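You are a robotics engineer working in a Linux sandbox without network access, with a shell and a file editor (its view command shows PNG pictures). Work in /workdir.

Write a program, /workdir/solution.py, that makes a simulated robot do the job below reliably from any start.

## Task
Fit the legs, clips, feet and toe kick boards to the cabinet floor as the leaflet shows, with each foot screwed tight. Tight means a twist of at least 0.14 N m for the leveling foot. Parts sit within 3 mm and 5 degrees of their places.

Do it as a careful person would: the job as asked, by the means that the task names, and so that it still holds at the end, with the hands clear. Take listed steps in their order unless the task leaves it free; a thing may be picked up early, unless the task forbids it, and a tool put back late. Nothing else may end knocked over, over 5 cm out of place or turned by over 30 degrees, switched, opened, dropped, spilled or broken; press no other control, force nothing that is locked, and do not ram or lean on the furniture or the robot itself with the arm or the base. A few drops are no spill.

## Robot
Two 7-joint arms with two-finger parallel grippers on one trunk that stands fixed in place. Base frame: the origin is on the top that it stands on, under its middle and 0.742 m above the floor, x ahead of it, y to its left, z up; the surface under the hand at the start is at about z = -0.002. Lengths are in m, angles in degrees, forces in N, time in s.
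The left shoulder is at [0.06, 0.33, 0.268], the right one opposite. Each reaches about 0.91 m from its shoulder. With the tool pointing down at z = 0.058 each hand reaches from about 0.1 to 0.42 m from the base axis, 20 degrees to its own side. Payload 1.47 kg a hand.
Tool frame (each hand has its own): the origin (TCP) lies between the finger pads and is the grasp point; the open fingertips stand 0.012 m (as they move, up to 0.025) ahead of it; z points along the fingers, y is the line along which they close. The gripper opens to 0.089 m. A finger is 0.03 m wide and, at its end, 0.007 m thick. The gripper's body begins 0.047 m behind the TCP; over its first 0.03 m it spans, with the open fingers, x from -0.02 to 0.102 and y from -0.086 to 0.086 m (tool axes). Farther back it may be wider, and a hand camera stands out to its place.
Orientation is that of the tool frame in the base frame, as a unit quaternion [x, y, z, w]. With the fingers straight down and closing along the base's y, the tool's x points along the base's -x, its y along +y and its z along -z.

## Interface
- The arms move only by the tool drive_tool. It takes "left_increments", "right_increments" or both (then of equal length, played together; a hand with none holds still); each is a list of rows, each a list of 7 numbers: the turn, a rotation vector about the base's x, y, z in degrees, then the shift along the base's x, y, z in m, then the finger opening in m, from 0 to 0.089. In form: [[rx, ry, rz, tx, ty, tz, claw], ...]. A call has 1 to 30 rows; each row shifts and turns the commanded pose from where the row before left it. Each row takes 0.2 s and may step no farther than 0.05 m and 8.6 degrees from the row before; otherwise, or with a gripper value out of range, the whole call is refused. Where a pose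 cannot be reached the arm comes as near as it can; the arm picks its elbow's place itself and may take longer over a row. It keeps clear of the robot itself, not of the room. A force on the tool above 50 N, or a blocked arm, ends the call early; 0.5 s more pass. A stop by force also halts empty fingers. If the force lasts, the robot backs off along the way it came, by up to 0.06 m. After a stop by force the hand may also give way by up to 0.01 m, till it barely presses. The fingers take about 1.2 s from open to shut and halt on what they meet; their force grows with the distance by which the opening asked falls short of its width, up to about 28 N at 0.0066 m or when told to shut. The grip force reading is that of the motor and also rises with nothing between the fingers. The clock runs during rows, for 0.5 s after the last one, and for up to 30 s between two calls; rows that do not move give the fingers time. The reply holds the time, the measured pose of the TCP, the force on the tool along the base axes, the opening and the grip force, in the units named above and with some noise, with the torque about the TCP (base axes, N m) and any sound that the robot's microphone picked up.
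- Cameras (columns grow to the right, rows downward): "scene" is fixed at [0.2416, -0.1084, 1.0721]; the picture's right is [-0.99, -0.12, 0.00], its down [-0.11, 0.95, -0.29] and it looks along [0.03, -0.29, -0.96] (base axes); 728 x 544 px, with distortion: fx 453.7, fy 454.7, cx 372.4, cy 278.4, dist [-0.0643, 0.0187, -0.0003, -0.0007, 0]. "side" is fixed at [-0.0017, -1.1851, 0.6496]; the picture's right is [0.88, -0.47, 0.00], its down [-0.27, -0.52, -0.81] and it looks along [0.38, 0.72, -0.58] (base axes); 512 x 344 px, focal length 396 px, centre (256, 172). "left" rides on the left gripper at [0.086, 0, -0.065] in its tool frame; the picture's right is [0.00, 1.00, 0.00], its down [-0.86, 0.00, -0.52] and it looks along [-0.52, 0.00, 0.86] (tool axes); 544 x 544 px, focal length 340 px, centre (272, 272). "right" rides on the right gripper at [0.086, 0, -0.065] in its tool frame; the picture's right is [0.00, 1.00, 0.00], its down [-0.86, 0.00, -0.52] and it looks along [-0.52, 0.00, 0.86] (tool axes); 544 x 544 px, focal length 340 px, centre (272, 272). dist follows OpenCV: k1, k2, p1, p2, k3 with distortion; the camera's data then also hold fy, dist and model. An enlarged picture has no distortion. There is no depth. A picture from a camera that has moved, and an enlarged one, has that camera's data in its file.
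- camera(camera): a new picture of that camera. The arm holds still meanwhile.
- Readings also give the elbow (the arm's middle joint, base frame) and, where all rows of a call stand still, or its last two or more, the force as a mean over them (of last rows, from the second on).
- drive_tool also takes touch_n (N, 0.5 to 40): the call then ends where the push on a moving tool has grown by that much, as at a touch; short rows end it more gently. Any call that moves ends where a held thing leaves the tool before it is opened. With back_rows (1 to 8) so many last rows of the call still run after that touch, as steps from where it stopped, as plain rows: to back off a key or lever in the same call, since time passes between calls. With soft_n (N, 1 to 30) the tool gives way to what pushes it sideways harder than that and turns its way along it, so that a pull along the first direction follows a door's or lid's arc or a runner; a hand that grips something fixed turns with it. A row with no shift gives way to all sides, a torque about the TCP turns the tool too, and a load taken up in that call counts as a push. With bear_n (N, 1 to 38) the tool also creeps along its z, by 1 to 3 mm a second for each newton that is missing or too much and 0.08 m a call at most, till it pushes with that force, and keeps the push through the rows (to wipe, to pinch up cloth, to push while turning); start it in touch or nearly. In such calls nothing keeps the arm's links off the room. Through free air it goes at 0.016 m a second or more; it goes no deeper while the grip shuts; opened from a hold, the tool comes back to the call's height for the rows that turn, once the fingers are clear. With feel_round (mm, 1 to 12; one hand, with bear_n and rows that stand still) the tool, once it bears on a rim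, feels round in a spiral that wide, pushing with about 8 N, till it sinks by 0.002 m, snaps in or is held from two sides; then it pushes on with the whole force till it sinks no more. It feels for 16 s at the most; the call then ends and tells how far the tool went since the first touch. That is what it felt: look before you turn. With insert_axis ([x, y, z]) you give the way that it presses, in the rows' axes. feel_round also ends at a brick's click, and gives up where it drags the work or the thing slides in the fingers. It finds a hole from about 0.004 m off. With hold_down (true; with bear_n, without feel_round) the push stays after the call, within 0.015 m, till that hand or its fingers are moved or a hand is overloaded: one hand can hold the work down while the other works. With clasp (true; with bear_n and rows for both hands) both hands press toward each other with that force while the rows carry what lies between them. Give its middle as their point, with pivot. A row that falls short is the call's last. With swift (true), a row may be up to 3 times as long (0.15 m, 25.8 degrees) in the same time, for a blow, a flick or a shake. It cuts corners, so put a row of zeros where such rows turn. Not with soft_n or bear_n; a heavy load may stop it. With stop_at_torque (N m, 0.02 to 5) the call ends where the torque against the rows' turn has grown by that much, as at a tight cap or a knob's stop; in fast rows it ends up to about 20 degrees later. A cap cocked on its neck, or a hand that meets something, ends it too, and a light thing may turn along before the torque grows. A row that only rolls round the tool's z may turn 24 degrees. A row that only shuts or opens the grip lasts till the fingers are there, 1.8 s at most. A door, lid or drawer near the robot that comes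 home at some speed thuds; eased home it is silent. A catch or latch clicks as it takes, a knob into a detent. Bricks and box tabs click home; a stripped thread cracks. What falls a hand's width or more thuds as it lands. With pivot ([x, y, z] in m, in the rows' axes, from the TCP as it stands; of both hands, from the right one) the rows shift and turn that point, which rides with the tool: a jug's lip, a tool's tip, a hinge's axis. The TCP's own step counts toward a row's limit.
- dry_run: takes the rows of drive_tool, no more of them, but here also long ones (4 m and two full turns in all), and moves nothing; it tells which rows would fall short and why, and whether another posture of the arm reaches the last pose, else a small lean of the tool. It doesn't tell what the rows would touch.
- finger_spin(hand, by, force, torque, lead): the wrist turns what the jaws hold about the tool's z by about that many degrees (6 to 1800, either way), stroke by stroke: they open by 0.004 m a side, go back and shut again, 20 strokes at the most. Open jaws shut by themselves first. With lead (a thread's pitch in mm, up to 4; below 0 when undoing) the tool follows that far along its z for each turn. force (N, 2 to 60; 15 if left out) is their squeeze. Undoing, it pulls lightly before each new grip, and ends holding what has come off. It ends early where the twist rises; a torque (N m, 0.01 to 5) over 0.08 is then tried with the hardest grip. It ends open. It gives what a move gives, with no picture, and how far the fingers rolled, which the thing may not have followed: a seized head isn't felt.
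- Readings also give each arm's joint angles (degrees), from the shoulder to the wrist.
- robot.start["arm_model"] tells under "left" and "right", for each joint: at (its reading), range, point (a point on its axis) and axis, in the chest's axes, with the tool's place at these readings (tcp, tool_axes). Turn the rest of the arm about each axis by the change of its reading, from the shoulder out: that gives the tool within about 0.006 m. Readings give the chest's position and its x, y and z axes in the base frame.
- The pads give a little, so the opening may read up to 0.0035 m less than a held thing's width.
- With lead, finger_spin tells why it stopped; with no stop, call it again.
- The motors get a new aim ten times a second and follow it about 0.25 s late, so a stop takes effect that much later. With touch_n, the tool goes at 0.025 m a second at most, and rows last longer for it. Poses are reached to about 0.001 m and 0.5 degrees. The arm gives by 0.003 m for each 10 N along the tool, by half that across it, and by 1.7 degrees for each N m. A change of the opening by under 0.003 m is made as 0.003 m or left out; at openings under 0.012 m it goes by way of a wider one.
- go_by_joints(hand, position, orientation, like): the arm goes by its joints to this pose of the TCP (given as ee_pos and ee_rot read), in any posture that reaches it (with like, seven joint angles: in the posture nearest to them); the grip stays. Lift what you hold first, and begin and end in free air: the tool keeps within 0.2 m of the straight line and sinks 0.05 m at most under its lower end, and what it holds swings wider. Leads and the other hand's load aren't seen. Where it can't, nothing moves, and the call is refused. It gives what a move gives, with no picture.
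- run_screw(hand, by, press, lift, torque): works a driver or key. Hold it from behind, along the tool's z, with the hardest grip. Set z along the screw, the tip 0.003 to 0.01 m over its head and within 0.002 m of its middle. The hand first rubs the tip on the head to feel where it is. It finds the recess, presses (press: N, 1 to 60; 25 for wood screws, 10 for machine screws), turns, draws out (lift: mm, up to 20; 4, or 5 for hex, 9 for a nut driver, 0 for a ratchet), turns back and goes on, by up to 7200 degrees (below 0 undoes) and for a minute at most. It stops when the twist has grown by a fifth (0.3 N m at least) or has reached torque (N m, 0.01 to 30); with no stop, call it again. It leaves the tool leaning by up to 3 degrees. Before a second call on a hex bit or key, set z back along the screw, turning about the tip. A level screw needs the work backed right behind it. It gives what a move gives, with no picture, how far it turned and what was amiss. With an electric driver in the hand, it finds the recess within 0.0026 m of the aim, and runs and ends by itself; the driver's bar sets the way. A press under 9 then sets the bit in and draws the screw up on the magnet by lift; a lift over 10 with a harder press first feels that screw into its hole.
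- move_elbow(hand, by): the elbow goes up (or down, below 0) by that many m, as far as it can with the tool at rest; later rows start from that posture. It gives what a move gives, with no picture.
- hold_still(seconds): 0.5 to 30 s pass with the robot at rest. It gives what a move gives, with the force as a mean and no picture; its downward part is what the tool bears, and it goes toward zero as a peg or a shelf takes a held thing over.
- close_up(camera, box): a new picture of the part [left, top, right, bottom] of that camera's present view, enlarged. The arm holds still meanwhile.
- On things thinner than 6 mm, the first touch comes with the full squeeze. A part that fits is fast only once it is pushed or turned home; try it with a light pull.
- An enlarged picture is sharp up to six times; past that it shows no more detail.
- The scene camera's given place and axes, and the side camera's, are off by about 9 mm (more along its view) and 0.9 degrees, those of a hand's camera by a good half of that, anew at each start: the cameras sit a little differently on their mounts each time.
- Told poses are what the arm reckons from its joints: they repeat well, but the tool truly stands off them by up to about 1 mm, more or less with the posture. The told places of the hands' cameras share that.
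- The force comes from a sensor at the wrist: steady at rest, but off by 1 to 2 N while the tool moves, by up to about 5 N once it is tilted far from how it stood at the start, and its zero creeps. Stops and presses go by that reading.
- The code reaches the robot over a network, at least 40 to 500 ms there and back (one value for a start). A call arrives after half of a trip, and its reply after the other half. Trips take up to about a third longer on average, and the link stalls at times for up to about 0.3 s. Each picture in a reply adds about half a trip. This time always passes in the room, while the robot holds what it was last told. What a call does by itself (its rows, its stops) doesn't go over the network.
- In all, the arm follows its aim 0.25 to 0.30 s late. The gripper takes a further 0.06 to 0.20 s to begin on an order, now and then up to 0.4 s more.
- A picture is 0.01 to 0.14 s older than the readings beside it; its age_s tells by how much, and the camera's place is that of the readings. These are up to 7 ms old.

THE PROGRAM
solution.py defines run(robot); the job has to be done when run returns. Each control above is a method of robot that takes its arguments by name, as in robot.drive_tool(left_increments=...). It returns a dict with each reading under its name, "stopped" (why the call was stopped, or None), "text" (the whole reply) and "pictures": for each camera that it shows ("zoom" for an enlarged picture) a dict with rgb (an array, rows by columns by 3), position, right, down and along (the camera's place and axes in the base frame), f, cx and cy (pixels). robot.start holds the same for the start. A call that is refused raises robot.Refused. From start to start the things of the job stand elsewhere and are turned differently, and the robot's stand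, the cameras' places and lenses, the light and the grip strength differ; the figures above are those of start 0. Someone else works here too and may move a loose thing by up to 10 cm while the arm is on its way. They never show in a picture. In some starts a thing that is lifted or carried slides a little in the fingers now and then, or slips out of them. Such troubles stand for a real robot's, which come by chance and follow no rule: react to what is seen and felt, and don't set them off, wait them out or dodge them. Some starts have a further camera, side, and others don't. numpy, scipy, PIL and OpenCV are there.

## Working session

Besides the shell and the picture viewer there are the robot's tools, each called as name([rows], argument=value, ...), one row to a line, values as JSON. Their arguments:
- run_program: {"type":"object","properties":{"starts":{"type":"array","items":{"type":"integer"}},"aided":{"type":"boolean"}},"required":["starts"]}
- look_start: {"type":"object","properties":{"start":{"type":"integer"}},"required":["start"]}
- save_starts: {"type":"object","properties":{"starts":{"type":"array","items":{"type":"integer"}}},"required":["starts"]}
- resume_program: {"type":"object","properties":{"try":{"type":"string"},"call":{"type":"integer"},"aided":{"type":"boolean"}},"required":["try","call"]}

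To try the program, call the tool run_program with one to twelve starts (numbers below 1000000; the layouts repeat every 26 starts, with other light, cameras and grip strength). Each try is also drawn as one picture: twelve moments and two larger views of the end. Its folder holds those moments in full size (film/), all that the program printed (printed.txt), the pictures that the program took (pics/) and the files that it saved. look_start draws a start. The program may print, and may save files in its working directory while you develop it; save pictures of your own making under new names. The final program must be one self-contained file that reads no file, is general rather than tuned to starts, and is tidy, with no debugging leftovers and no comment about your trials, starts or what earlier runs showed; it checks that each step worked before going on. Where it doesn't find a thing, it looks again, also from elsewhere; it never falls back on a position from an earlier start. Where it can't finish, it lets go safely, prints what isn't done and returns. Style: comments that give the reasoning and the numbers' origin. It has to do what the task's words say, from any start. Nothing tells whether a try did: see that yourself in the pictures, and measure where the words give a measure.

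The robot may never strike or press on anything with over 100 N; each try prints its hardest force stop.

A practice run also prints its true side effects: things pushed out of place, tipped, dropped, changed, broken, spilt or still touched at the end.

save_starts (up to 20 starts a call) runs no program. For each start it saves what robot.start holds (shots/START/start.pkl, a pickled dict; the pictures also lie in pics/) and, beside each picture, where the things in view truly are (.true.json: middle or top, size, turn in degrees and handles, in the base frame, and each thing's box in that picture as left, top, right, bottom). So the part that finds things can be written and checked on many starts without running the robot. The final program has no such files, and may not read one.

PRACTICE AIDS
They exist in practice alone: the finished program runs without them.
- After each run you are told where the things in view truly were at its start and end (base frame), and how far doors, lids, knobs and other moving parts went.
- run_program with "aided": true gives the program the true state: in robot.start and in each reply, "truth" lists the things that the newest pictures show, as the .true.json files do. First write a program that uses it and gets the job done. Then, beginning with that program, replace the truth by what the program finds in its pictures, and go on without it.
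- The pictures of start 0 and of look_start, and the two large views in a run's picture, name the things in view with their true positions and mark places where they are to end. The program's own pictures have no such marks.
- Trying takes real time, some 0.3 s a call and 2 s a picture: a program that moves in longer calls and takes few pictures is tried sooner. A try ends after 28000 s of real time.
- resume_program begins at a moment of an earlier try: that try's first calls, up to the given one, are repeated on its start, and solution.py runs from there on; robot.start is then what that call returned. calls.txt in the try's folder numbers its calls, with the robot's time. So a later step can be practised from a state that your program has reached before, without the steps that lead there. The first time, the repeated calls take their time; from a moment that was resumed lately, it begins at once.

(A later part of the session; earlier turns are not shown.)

```bash
cd /workdir && grep -h 'confirm\|hold m\|table' runs/013_start{7,13}/log.txt | cut -c12-140 | grep -v 'cabinet floor' | head -70
```

```text
 table -9.47 -4.93 1.78 1.73 0.25 -0.22 -0.83; 0.12 1.79 -7.37 0.36 -0.12 -0.30;
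   confirm leg True m0.52 step 0.3 -1.7 0.0 0.0 -0.0 0.3 true-est -1.2 1.5 -0.0 tilt 0
   confirm leg True m0.44 step 0.3 -0.3 0.0 0.0 0.0 -0.0 true-est -1.5 1.8 -0.0 tilt 0
   hold m0.11 off nominal 0.7 -0.6 -0.4 -0.0 0.2 -0.0 true-est 0.8 0.4 -2.0 tilt 0
   hold m0.19 off nominal 0.7 -0.7 -0.2 -0.0 0.2 -0.0 true-est 0.5 0.2 -1.5 tilt 0
   confirm leg True m0.46 step -0.3 -1.5 0.0 0.0 0.0 -0.3 true-est -0.9 1.0 -0.0 tilt 0
   confirm leg True m0.42 step -0.0 -0.1 0.0 0.0 0.0 -0.1 true-est -0.9 1.1 -0.0 tilt 0
   hold m0.07 off nominal -0.3 -0.6 -1.2 -0.0 0.0 -0.0 true-est 0.6 0.9 -1.3 tilt 0
   hold m0.16 off nominal -0.4 -0.9 -1.9 -0.0 -0.2 -0.0 true-est 1.0 0.5 -1.2 tilt 0
   confirm leg True m0.43 step -1.0 -1.0 0.0 -0.0 -0.0 -0.6 true-est -0.2 0.5 -0.0 tilt 0
   confirm leg True m0.39 step -0.5 -0.2 0.0 -0.0 -0.0 -0.5 true-est 0.4 0.7 -0.0 tilt 0
   hold m0.16 off nominal -0.1 -0.5 -0.5 -0.0 0.0 -0.0 true-est 0.2 1.3 -1.5 tilt 0
   hold m0.27 off nominal 0.2 -1.0 -0.6 -0.0 0.2 -0.0 true-est 0.4 0.5 -1.5 tilt 0
   confirm leg True m0.45 step -0.5 0.3 0.0 -0.0 -0.0 -0.6 true-est 0.5 -0.5 -0.0 tilt 0
   confirm leg True m0.41 step -0.1 -0.1 0.0 -0.0 -0.0 -0.3 true-est 0.6 -0.4 -0.0 tilt 0
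   hold m0.12 off nominal -1.2 -0.2 -1.0 -0.0 0.2 0.0 true-est 0.3 1.0 -1.4 tilt 0
   hold m0.14 off nominal -1.4 -0.5 -1.1 -0.0 0.5 0.0 true-est 0.3 1.4 -0.6 tilt 0
   confirm clip True m0.74 step 0.9 0.1 0.0 0.0 -0.0 0.1 true-est -0.1 -0.5 -0.5 tilt 0
   confirm clip True m0.69 step 0.3 -0.0 0.0 0.0 -0.0 0.1 true-est -0.5 -0.5 -0.5 tilt 0
   hold m0.60 off nominal -0.2 -0.6 -0.4 0.0 -0.2 -0.0 true-est 0.8 -0.4 -1.2 tilt 0
   hold m0.60 off nominal -0.2 -0.5 -0.7 -0.0 -0.0 0.0 true-est 0.7 0.2 -0.7 tilt 0
   confirm clip True m0.74 step -0.6 0.7 0.0 -0.0 0.0 -0.0 true-est 0.9 0.3 -0.5 tilt 0
   confirm clip True m0.74 step -0.2 0.0 0.0 -0.0 0.0 -0.0 true-est 1.1 0.3 -0.5 tilt 0
   hold m0.57 off nominal 0.1 -1.0 -0.2 0.0 -0.4 -0.0 true-est -0.9 1.1 -1.0 tilt 0
   hold m0.65 off nominal -0.3 -0.5 -0.5 0.0 -0.3 0.0 true-est -0.4 0.6 -1.5 tilt 0
   confirm clip True m0.72 step -0.3 -0.3 0.0 -0.0 -0.0 -0.1 true-est 0.4 0.9 -0.5 tilt 0
   confirm clip True m0.67 step -0.2 -0.3 0.0 -0.0 -0.0 0.1 true-est 0.6 1.3 -0.5 tilt 0
   hold m0.62 off nominal 1.0 -0.5 1.3 0.0 -2.0 -0.0 true-est 0.7 -0.4 -1.4 tilt 2
   hold m0.66 off nominal 1.3 -0.9 0.8 0.0 -1.9 -0.0 true-est 0.2 0.2 -0.9 tilt 0
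   confirm clip True m0.79 step 0.2 -0.3 0.0 0.0 -0.0 0.2 true-est -0.1 0.6 -0.5 tilt 0
   confirm clip True m0.73 step 0.5 -0.1 0.0 0.0 0.0 -0.3 true-est -0.6 0.6 -0.5 tilt 0
   hold m0.48 off nominal 1.1 -0.6 -2.3 -0.0 0.2 0.0 true-est -0.6 -0.8 -0.9 tilt 0
   confirm clip True m0.76 step -1.6 -0.2 0.0 0.0 0.0 0.1 true-est 0.6 0.2 -0.5 tilt 0
   confirm clip False m0.22 step 0.0 0.0 0.0 0.0 0.0 0.0 true-est -52.4 -82.8 -0.5 tilt 0
 table -4.37 5.93 3.71 -2.25 -0.04 -0.45 -0.12; -4.76 -0.23 3.75 0.18 0.15 -0.93;
   confirm leg True m0.50 step -0.4 0.8 0.0 0.0 0.0 0.7 true-est -0.2 -1.1 -0.1 tilt 0
   confirm leg True m0.47 step -0.0 -0.3 0.0 0.0 0.0 0.1 true-est -0.2 -0.8 -0.1 tilt 0
   hold m0.10 off nominal 0.7 0.7 -0.3 -0.0 0.4 0.0 true-est -0.9 -0.6 -1.3 tilt 0
   hold m0.14 off nominal 0.9 0.6 -0.6 0.0 0.1 -0.0 true-est -1.8 -1.2 -1.5 tilt 0
   confirm leg True m0.48 step 0.1 0.8 0.0 -0.0 0.0 0.4 true-est -0.1 -0.7 -0.1 tilt 0
   confirm leg True m0.47 step -0.1 -0.1 0.0 -0.0 0.0 -0.3 true-est 0.0 -0.6 -0.1 tilt 0
   hold m0.19 off nominal -0.4 0.7 -0.4 -0.0 0.2 0.0 true-est -1.1 -0.3 -1.5 tilt 0
   hold m0.19 off nominal 0.0 0.9 -0.9 -0.0 0.0 0.0 true-est -1.7 -1.1 -1.7 tilt 0
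   confirm leg True m0.48 step -0.1 1.1 0.0 -0.0 0.0 0.1 true-est -0.2 -0.8 -0.1 tilt 0
   confirm leg True m0.41 step 0.1 -0.1 0.0 0.0 0.0 -0.1 true-est -0.2 -0.7 -0.1 tilt 0
   hold m0.09 off nominal -0.3 0.4 -1.1 0.0 0.6 0.0 true-est -0.9 -0.8 -1.3 tilt 0
   hold m0.24 off nominal -0.0 0.6 -1.7 0.0 0.8 -0.0 true-est -0.7 -0.2 -1.5 tilt 0
   confirm leg True m0.52 step -0.1 0.9 0.0 0.0 0.0 0.6 true-est -0.5 -0.7 -0.1 tilt 0
   confirm leg True m0.43 step -0.0 -0.2 0.0 0.0 0.0 0.1 true-est -0.5 -0.5 -0.1 tilt 0
   hold m0.10 off nominal -4.8 0.1 -8.8 -0.0 -16.1 0.0 true-est -0.3 2.2 -43.4 tilt 21
   hold m0.00 off nominal -6.1 0.0 -9.9 -0.0 -21.7 0.0 true-est -2.5 18.8 -40.1 tilt 42
   confirm clip True m0.64 step -0.7 0.2 0.0 0.0 -0.0 -0.0 true-est -1.3 0.3 -0.6 tilt 0
   confirm clip True m0.51 step -0.9 0.5 0.0 0.0 -0.0 -0.2 true-est -0.4 -0.2 -0.6 tilt 0
   hold m0.52 off nominal 0.8 0.6 1.5 -0.0 -2.9 0.0 true-est -0.2 0.1 -1.0 tilt 3
   hold m0.60 off nominal 0.8 0.9 1.2 -0.0 -2.8 0.0 true-est -0.6 0.6 -1.1 tilt 1
   confirm clip True m0.64 step -0.8 -0.2 0.0 -0.0 0.0 -0.2 true-est -0.4 1.4 -0.6 tilt 0
   confirm clip True m0.64 step -0.1 0.0 0.0 0.0 0.0 -0.1 true-est -0.3 1.4 -0.6 tilt 0
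   hold m0.55 off nominal 0.6 0.5 2.1 -0.0 -4.9 0.0 true-est -0.3 -0.6 -1.5 tilt 5
   hold m0.63 off nominal 0.7 0.4 1.7 0.0 -4.9 0.0 true-est -0.5 -1.3 -0.8 tilt 1
   confirm clip True m0.65 step -1.0 0.1 0.0 0.0 0.0 -0.2 true-est -0.4 0.4 -0.6 tilt 0
   confirm clip True m0.55 step -0.9 -0.0 0.0 0.0 0.0 0.0 true-est 0.5 0.5 -0.6 tilt 0
   hold m0.53 off nominal 0.2 0.7 -0.4 -0.0 -0.4 0.0 true-est -0.8 0.2 -0.8 tilt 0
   hold m0.54 off nominal -0.0 1.0 -0.3 -0.0 -0.3 0.0 true-est -0.2 0.2 -0.4 tilt 0
   confirm clip True m0.74 step -0.6 0.5 0.0 0.0 -0.0 -0.1 true-est -0.7 0.0 -0.6 tilt 0
   confirm clip True m0.70 step 0.0 -0.0 0.0 -0.0 -0.0 -0.1 true-est -0.7 0.1 -0.6 tilt 0
   hold m0.60 off nominal 0.5 0.4 -0.8 -0.0 -0.4 0.0 true-est -0.2 -0.7 -1.2 tilt 0
   hold m0.62 off nominal 0.6 0.5 -0.6 -0.0 -0.4 0.0 true-est -0.0 -0.7 -0.9 tilt 0
   confirm foot True m0.56 step -0.5 -0.0 0.0 0.0 -0.0 0.0 true-est -1.0 0.6 0.3 tilt 0
   confirm foot True m0.59 step -0.1 -0.1 0.0 0.0 -0.0 0.0 true-est -0.9 0.8 0.3 tilt 0
   hold m0.34 off nominal 0.0 0.1 -0.3 -0.0 -1.2 0.0 true-est -0.1 -1.3 -0.9 tilt 2
```

```bash
cd /workdir && ls && wc -l src/* && cat src/00_head.py src/10_geometry.py src/20_arm.py
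```

```text
dev
pics
runs
shots
solution.py
src
start0
v
   21 src/00_head.py
  111 src/10_geometry.py
  154 src/20_arm.py
  198 src/30_parts.py
  287 src/40_vision.py
   97 src/45_scene.py
  185 src/50_motion.py
  124 src/60_looking.py
  169 src/70_grips.py
  254 src/80_fitting.py
 1600 total
"""Fits legs, clips, feet and toe kick boards to the cabinet floor.

Lengths are in mm and angles in degrees; only the calls to the robot are in metres.
A pose is a 4 x 4 matrix.
"""
import functools
import itertools
from collections import namedtuple
from operator import itemgetter

import cv2
import numpy as np
from numpy.linalg import det, inv, norm
from scipy.sparse.csgraph import dijkstra
from scipy.spatial.transform import Rotation

first = itemgetter(0)


class Setback(Exception):
    """A step did not work; the message says what was seen or felt."""
# ---------------------------------------------------------------- geometry

def shift(x=0.0, y=0.0, z=0.0):
    pose = np.eye(4)
    pose[:3, 3] = x, y, z
    return pose


def turn(axis, degrees):
    """A turn about 'x', 'y' or 'z'; an array of angles gives a stack of poses."""
    angle = np.radians(degrees)
    i, j = {'x': (1, 2), 'y': (2, 0), 'z': (0, 1)}[axis]
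    pose = np.zeros(np.shape(angle) + (4, 4)) + np.eye(4)
    pose[..., i, i] = pose[..., j, j] = np.cos(angle)
    pose[..., j, i] = np.sin(angle)
    pose[..., i, j] = -np.sin(angle)
    return pose


def down(yaw, lean=0.0):
    """The tool pointing down with its camera toward `yaw`, then leant about its closing axis."""
    return turn('z', yaw) @ turn('x', 180) @ turn('y', lean)


def apply(pose, points):
    return points @ np.swapaxes(pose[..., :3, :3], -1, -2) + pose[..., None, :3, 3]


def moved(pose, step):
    """The pose after a step: a shift, then a rotation vector about its origin, in base axes."""
    after = pose.copy()
    after[:3, 3] += step[:3]
    after[:3, :3] = Rotation.from_rotvec(step[3:], degrees=True).as_matrix() @ pose[:3, :3]
    return after


def step_to(start, end):
    """The step that `moved` needs to get from one pose to another."""
    rotation = Rotation.from_matrix(end[:3, :3] @ start[:3, :3].T)
    return np.concatenate([end[:3, 3] - start[:3, 3], rotation.as_rotvec(degrees=True)])


def apart(a, b):
    return norm(a[:3, 3] - b[:3, 3])


def heading(pose):
    return np.degrees(np.arctan2(pose[1, 0], pose[0, 0]))


def unit(vectors):
    return vectors / (norm(vectors, axis=-1, keepdims=True) + 1e-9)


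class Block(namedtuple('Block', 'pose half round')):
    """A box with these half sizes or, if round, the cylinder along z that fills it."""

    def at(self, pose):
        return Block(pose @ self.pose, self.half, self.round)

    def local(self, points):
        return (points - self.pose[:3, 3]) @ self.pose[:3, :3]

    def distance(self, points):
        """Signed distance of the points from the surface."""
        local = self.local(points)
        out = np.abs(local) - self.half
        if self.round:
            out[..., 1] = norm(local[..., :2], axis=-1) - self.half[0]
            out = out[..., 1:]
        return norm(np.maximum(out, 0), axis=-1) + np.minimum(out.max(-1), 0)

    def hides(self, points, eye, swell):
        """Which points the block, grown by `swell`, hides from the eye."""
        start = self.local(points)
        ray = self.local(eye) - start + 1e-9
        half = np.maximum(self.half + swell, 0.01)
        enter = (-np.sign(ray) * half - start) / ray
        leave = (np.sign(ray) * half - start) / ray
        if self.round:
            square = (ray[:, :2] ** 2).sum(1)
            nearest = -(start * ray)[:, :2].sum(1) / square
            inside = nearest ** 2 - ((start[:, :2] ** 2).sum(1) - half[0] ** 2) / square
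            chord = np.sqrt(np.maximum(inside, 0))
            enter[:, 0], leave[:, 0] = nearest - chord, nearest + chord
        return np.maximum(enter.max(1), 0) < np.minimum(leave.min(1), 1)


def box(length, width, low, high, x=0.0, y=0.0):
    return Block(shift(x, y, (low + high) / 2), np.array([length, width, high - low]) / 2, False)


def cylinder(diameter, low, high, x=0.0, y=0.0):
    return box(diameter, diameter, low, high, x, y)._replace(round=True)


FAR = 60.0  # A clearance above this makes no difference to any choice.


def clearance(centres, radii, blocks):
    """For each set of balls (sets x balls x 3), its least distance from the blocks, up to FAR."""
    least = np.full(centres.shape[:2], FAR)
    low = centres.min(0) - radii[:, None] - FAR
    high = centres.max(0) + radii[:, None] + FAR
    for block in blocks:
        middle, span = block.pose[:3, 3], np.abs(block.pose[:3, :3]) @ block.half
        near = ((low < middle + span) & (high > middle - span)).all(1)
        if near.any():
            gaps = block.distance(centres[:, near]) - radii[near]
            least[:, near] = np.minimum(least[:, near], gaps)
    return least.min(1)
# ---------------------------------------------------------------- the robot's build

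# From each joint to the next, the last to the TCP; the joints turn about z and y by turns.
# These and the ranges (less a few degrees) are those of robot.start["arm_model"].
LINKS = np.array([[0, 0, 0], [0, 0, 0], [0, 0, 293], [52.5, 0, 0], [-77.5, 0, 342.5],
                  [0, 0, 0], [-76, 0, 247]])
LOWEST = np.array([-172, -112, -172, 0, -172, -92, -172])
HIGHEST = np.array([172, 114, 172, 180, 172, 174, 172])
WIDEST = 89.0


def rod(start, end, radius):
    """Balls (x, y, z, radius) that fill a rod with round ends."""
    count = int(norm(np.subtract(end, start)) / radius + 1.99)
    return np.c_[np.linspace(start, end, count), np.full(count, radius)]


# The shell round each joint's frame, sized from pictures of the arms.
SHELLS = [np.vstack(rods) for rods in (
    [rod((0, 0, -230), (0, 0, 0), 51)],
    [rod((0, 35, 0), (0, 70, 0), 48), rod((0, 70, 37), (0, 70, 110), 48),
     rod((0, 35, 140), (0, 0, 160), 48)],
    [rod((0, 0, -95), (0, 0, -55), 46), rod((26, 0, -27), (52, 0, 0), 46)],
    [rod((0, -70, 0), (-77, -68, 60), 45), rod((-77, -33, 75), (-77, 0, 90), 44),
     rod((-77, 0, 125), (-77, 0, 190), 44)],
    [rod((0, -35, -140), (0, -70, -110), 32), rod((0, -72, -85), (0, -75, -30), 32),
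     rod((0, -60, 0), (0, 20, 0), 43)],
    [rod((-38, 0, 0), (-76, 0, -10), 41), rod((-76, 0, 20), (-76, 0, 110), 41)])]


def fingertip(opening):
    """How far the fingertips stand ahead of the TCP: they swing on 54.7 mm links."""
    return np.sqrt(54.7 ** 2 - (opening / 2 - 9.5) ** 2) - 30


def hand_balls(opening):
    """The gripper as balls in the tool frame, sized from the task's text and from pictures."""
    half, tip = opening / 2, fingertip(opening)
    swing = np.arcsin((half - 9.5) / 54.7) + np.radians(22)
    knuckle = np.array([0, np.sin(swing), np.cos(swing)])
    finger = [rod((-11.5, half + 3.5, tip - 3.5), (11.5, half + 3.5, tip - 3.5), 4)]
    finger += [rod((-9, half + 6.5, tip - back), (9, half + 6.5, tip - back), 7)
               for back in (14, 24, 34)]
    finger += [rod((-6, half + 11, tip - 48), (6, half + 11, tip - 48), 9),
               rod((0, half + 21, tip - 58), (0, 35, -94) + 50 * knuckle, 10),
               rod((0, 35, -94) + 38 * knuckle, (0, 35, -94) + 26 * knuckle, 10)]
    body = [rod((x, -38, -62), (x, 38, -62), 16) for x in (-9, 9)]
    body += [rod((0, -24, -85), (0, 24, -85), 30), rod((0, -20, -120), (0, 20, -120), 32),
             rod((-36, 0, -92), (-36, 0, -106), 22), rod((0, -44, -162), (0, 44, -162), 14),
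             rod((39, 0, -121), (78, 0, -93), 9), [[95, 0, -81, 24]]]
    return np.vstack([np.vstack(finger), np.vstack(finger) * [1, -1, 1, 1], *body])


def ball_gap(a, a_radii, b, b_radii):
    """The least gap between two sets of balls, for each of several postures."""
    squares = ((a ** 2).sum(2)[:, :, None] + (b ** 2).sum(2)[:, None]
               - 2 * a @ b.transpose(0, 2, 1))
    return (np.sqrt(np.abs(squares)) - a_radii[:, None] - b_radii).min((1, 2))


class Arm:
    """One arm: its kinematics, and what it was last told."""

    def __init__(self, name, side):
        self.name, self.side = name, side
        self.shoulder = np.array([60, 330 * side, 268.0])
        # Both arms are built alike, but the left one reads its roll joints the other way round.
        self.signs = np.array([-side, 1, -side, 1, -side, 1, -side])
        self.parked = np.array([95.0 * side, -20, 0, 115, 0, 85, 0])  # High up, out to its side.
        self.opening = WIDEST
        self.held = self.grip = None
        self.hold = None  # The held thing's pose in the tool frame.

    def read(self, reply):
        def reading(key):
            return np.array(reply[f'{self.name}_{key}'], float)
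        self.tool = shift(*1000 * reading('ee_pos'))
        self.tool[:3, :3] = Rotation.from_quat(reading('ee_rot')).as_matrix()
        self.joints = reading('joint angles') * self.signs
        self.force, self.torque = reading('force'), reading('torque')
        self.width = 1000 * float(reading('gripper_width'))

    def frames(self, postures):
        """Postures x 7 poses, one for each joint; the last is the tool's."""
        postures = np.atleast_2d(postures) + [0, 0, 0, 0, 0, 0, 180]
        chain = [shift(*self.shoulder)]
        for j, link in enumerate(LINKS):
            chain.append(chain[-1] @ shift(*link) @ turn('zy'[j % 2], postures[:, j]))
        return np.stack(chain[1:], 1)

    def shells(self, frames, joints=range(6)):
        """Centres and radii of the balls round these joints."""
        centres = [apply(frames[:, j], SHELLS[j][:, :3]) for j in joints]
        return np.concatenate(centres, 1), np.concatenate([SHELLS[j][:, 3] for j in joints])

    def load(self):
        """The hand and what it holds, as balls in the tool frame."""
        balls = hand_balls(self.width)
        return np.vstack([balls, self.held.kind.balls(self.hold)]) if self.held else balls

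    def balls(self):
        """The whole arm where it stands, as balls."""
        centres, radii = self.shells(self.frames(self.joints))
        hand = hand_balls(self.width)
        return np.vstack([np.c_[centres[0], radii],
                          np.c_[apply(self.tool, hand[:, :3]), hand[:, 3]]])

    def postures(self, tool):
        """All postures that reach a pose. With the last joint set, the rest is closed form."""
        q7 = np.arange(-168, 169, 4.0)
        wrist = tool @ turn('z', -q7 - 180) @ shift(*-LINKS[6])
        reach = wrist[:, :3, 3] - self.shoulder
        upper, lower = LINKS[2] + LINKS[3], LINKS[4]
        with np.errstate(invalid='ignore'):
            bend = np.arccos(((reach ** 2).sum(1) - upper @ upper - lower @ lower)
                             / (2 * norm(upper) * norm(lower)))
            q4 = np.degrees(bend + np.arccos(unit(upper) @ unit(lower)))
            # The line from shoulder to wrist is known in the forearm's frame and in the wrist's;
            # joints 5 and 6 have to turn the one into the other.
            a = turn('y', -q4)[:, :3, :3] @ upper + lower
            b = np.einsum('nji,nj->ni', wrist[:, :3, :3], reach)
            spread = np.arccos(a[:, 2] / np.hypot(b[:, 0], b[:, 2]))
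        found = []
        for flip, over in itertools.product((1, -1), repeat=2):
            q6 = np.degrees(flip * spread - np.arctan2(b[:, 0], b[:, 2]))
            c = np.einsum('nij,nj->ni', turn('y', q6)[:, :3, :3], b)
            q5 = np.degrees(np.arctan2(a[:, 1], a[:, 0]) - np.arctan2(c[:, 1], c[:, 0]))
            rest = wrist @ turn('y', -q6) @ turn('z', -q5) @ turn('y', -q4)
            three = np.degrees([np.arctan2(over * rest[:, 1, 2], over * rest[:, 0, 2]),
                                over * np.arccos(np.clip(rest[:, 2, 2], -1, 1)),
                                np.arctan2(over * rest[:, 2, 1], -over * rest[:, 2, 0])])
            found.append(np.stack([*three, q4, q5, q6, q7], 1))
        found = (np.vstack(found) + 180) % 360 - 180
        return found[((found > LOWEST) & (found < HIGHEST)).all(1)]

    def follow(self, posture, end):
        """The postures on a straight tool move, which drive_tool makes with the least joint
        motion; None where the arm would lose its way (stretched out, or a joint at its stop)."""
        frames = self.frames(posture)[0]
        start = frames[6]
        step = step_to(start, end)
        count = int(max(norm(step[:3]) / 15, norm(step[3:]) / 10)) + 1
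        path = [posture]
        for share in [*np.arange(1, count + 1) / count, 1]:
            axes = np.array([frames[j, :3, 2 - j % 2] for j in range(7)])
            levers = (frames[6, :3, 3] - frames[:, :3, 3]) / 1000
            jacobian = np.c_[np.cross(axes, levers), axes].T
            miss = step_to(frames[6], moved(start, share * step))
            change = np.linalg.pinv(jacobian) @ np.r_[np.degrees(miss[:3] / 1000), miss[3:]]
            path.append(path[-1] + change)
            if np.abs(change).max() > 20 or (np.clip(path[-1], LOWEST, HIGHEST) != path[-1]).any():
                return None
            frames = self.frames(path[-1])[0]
```

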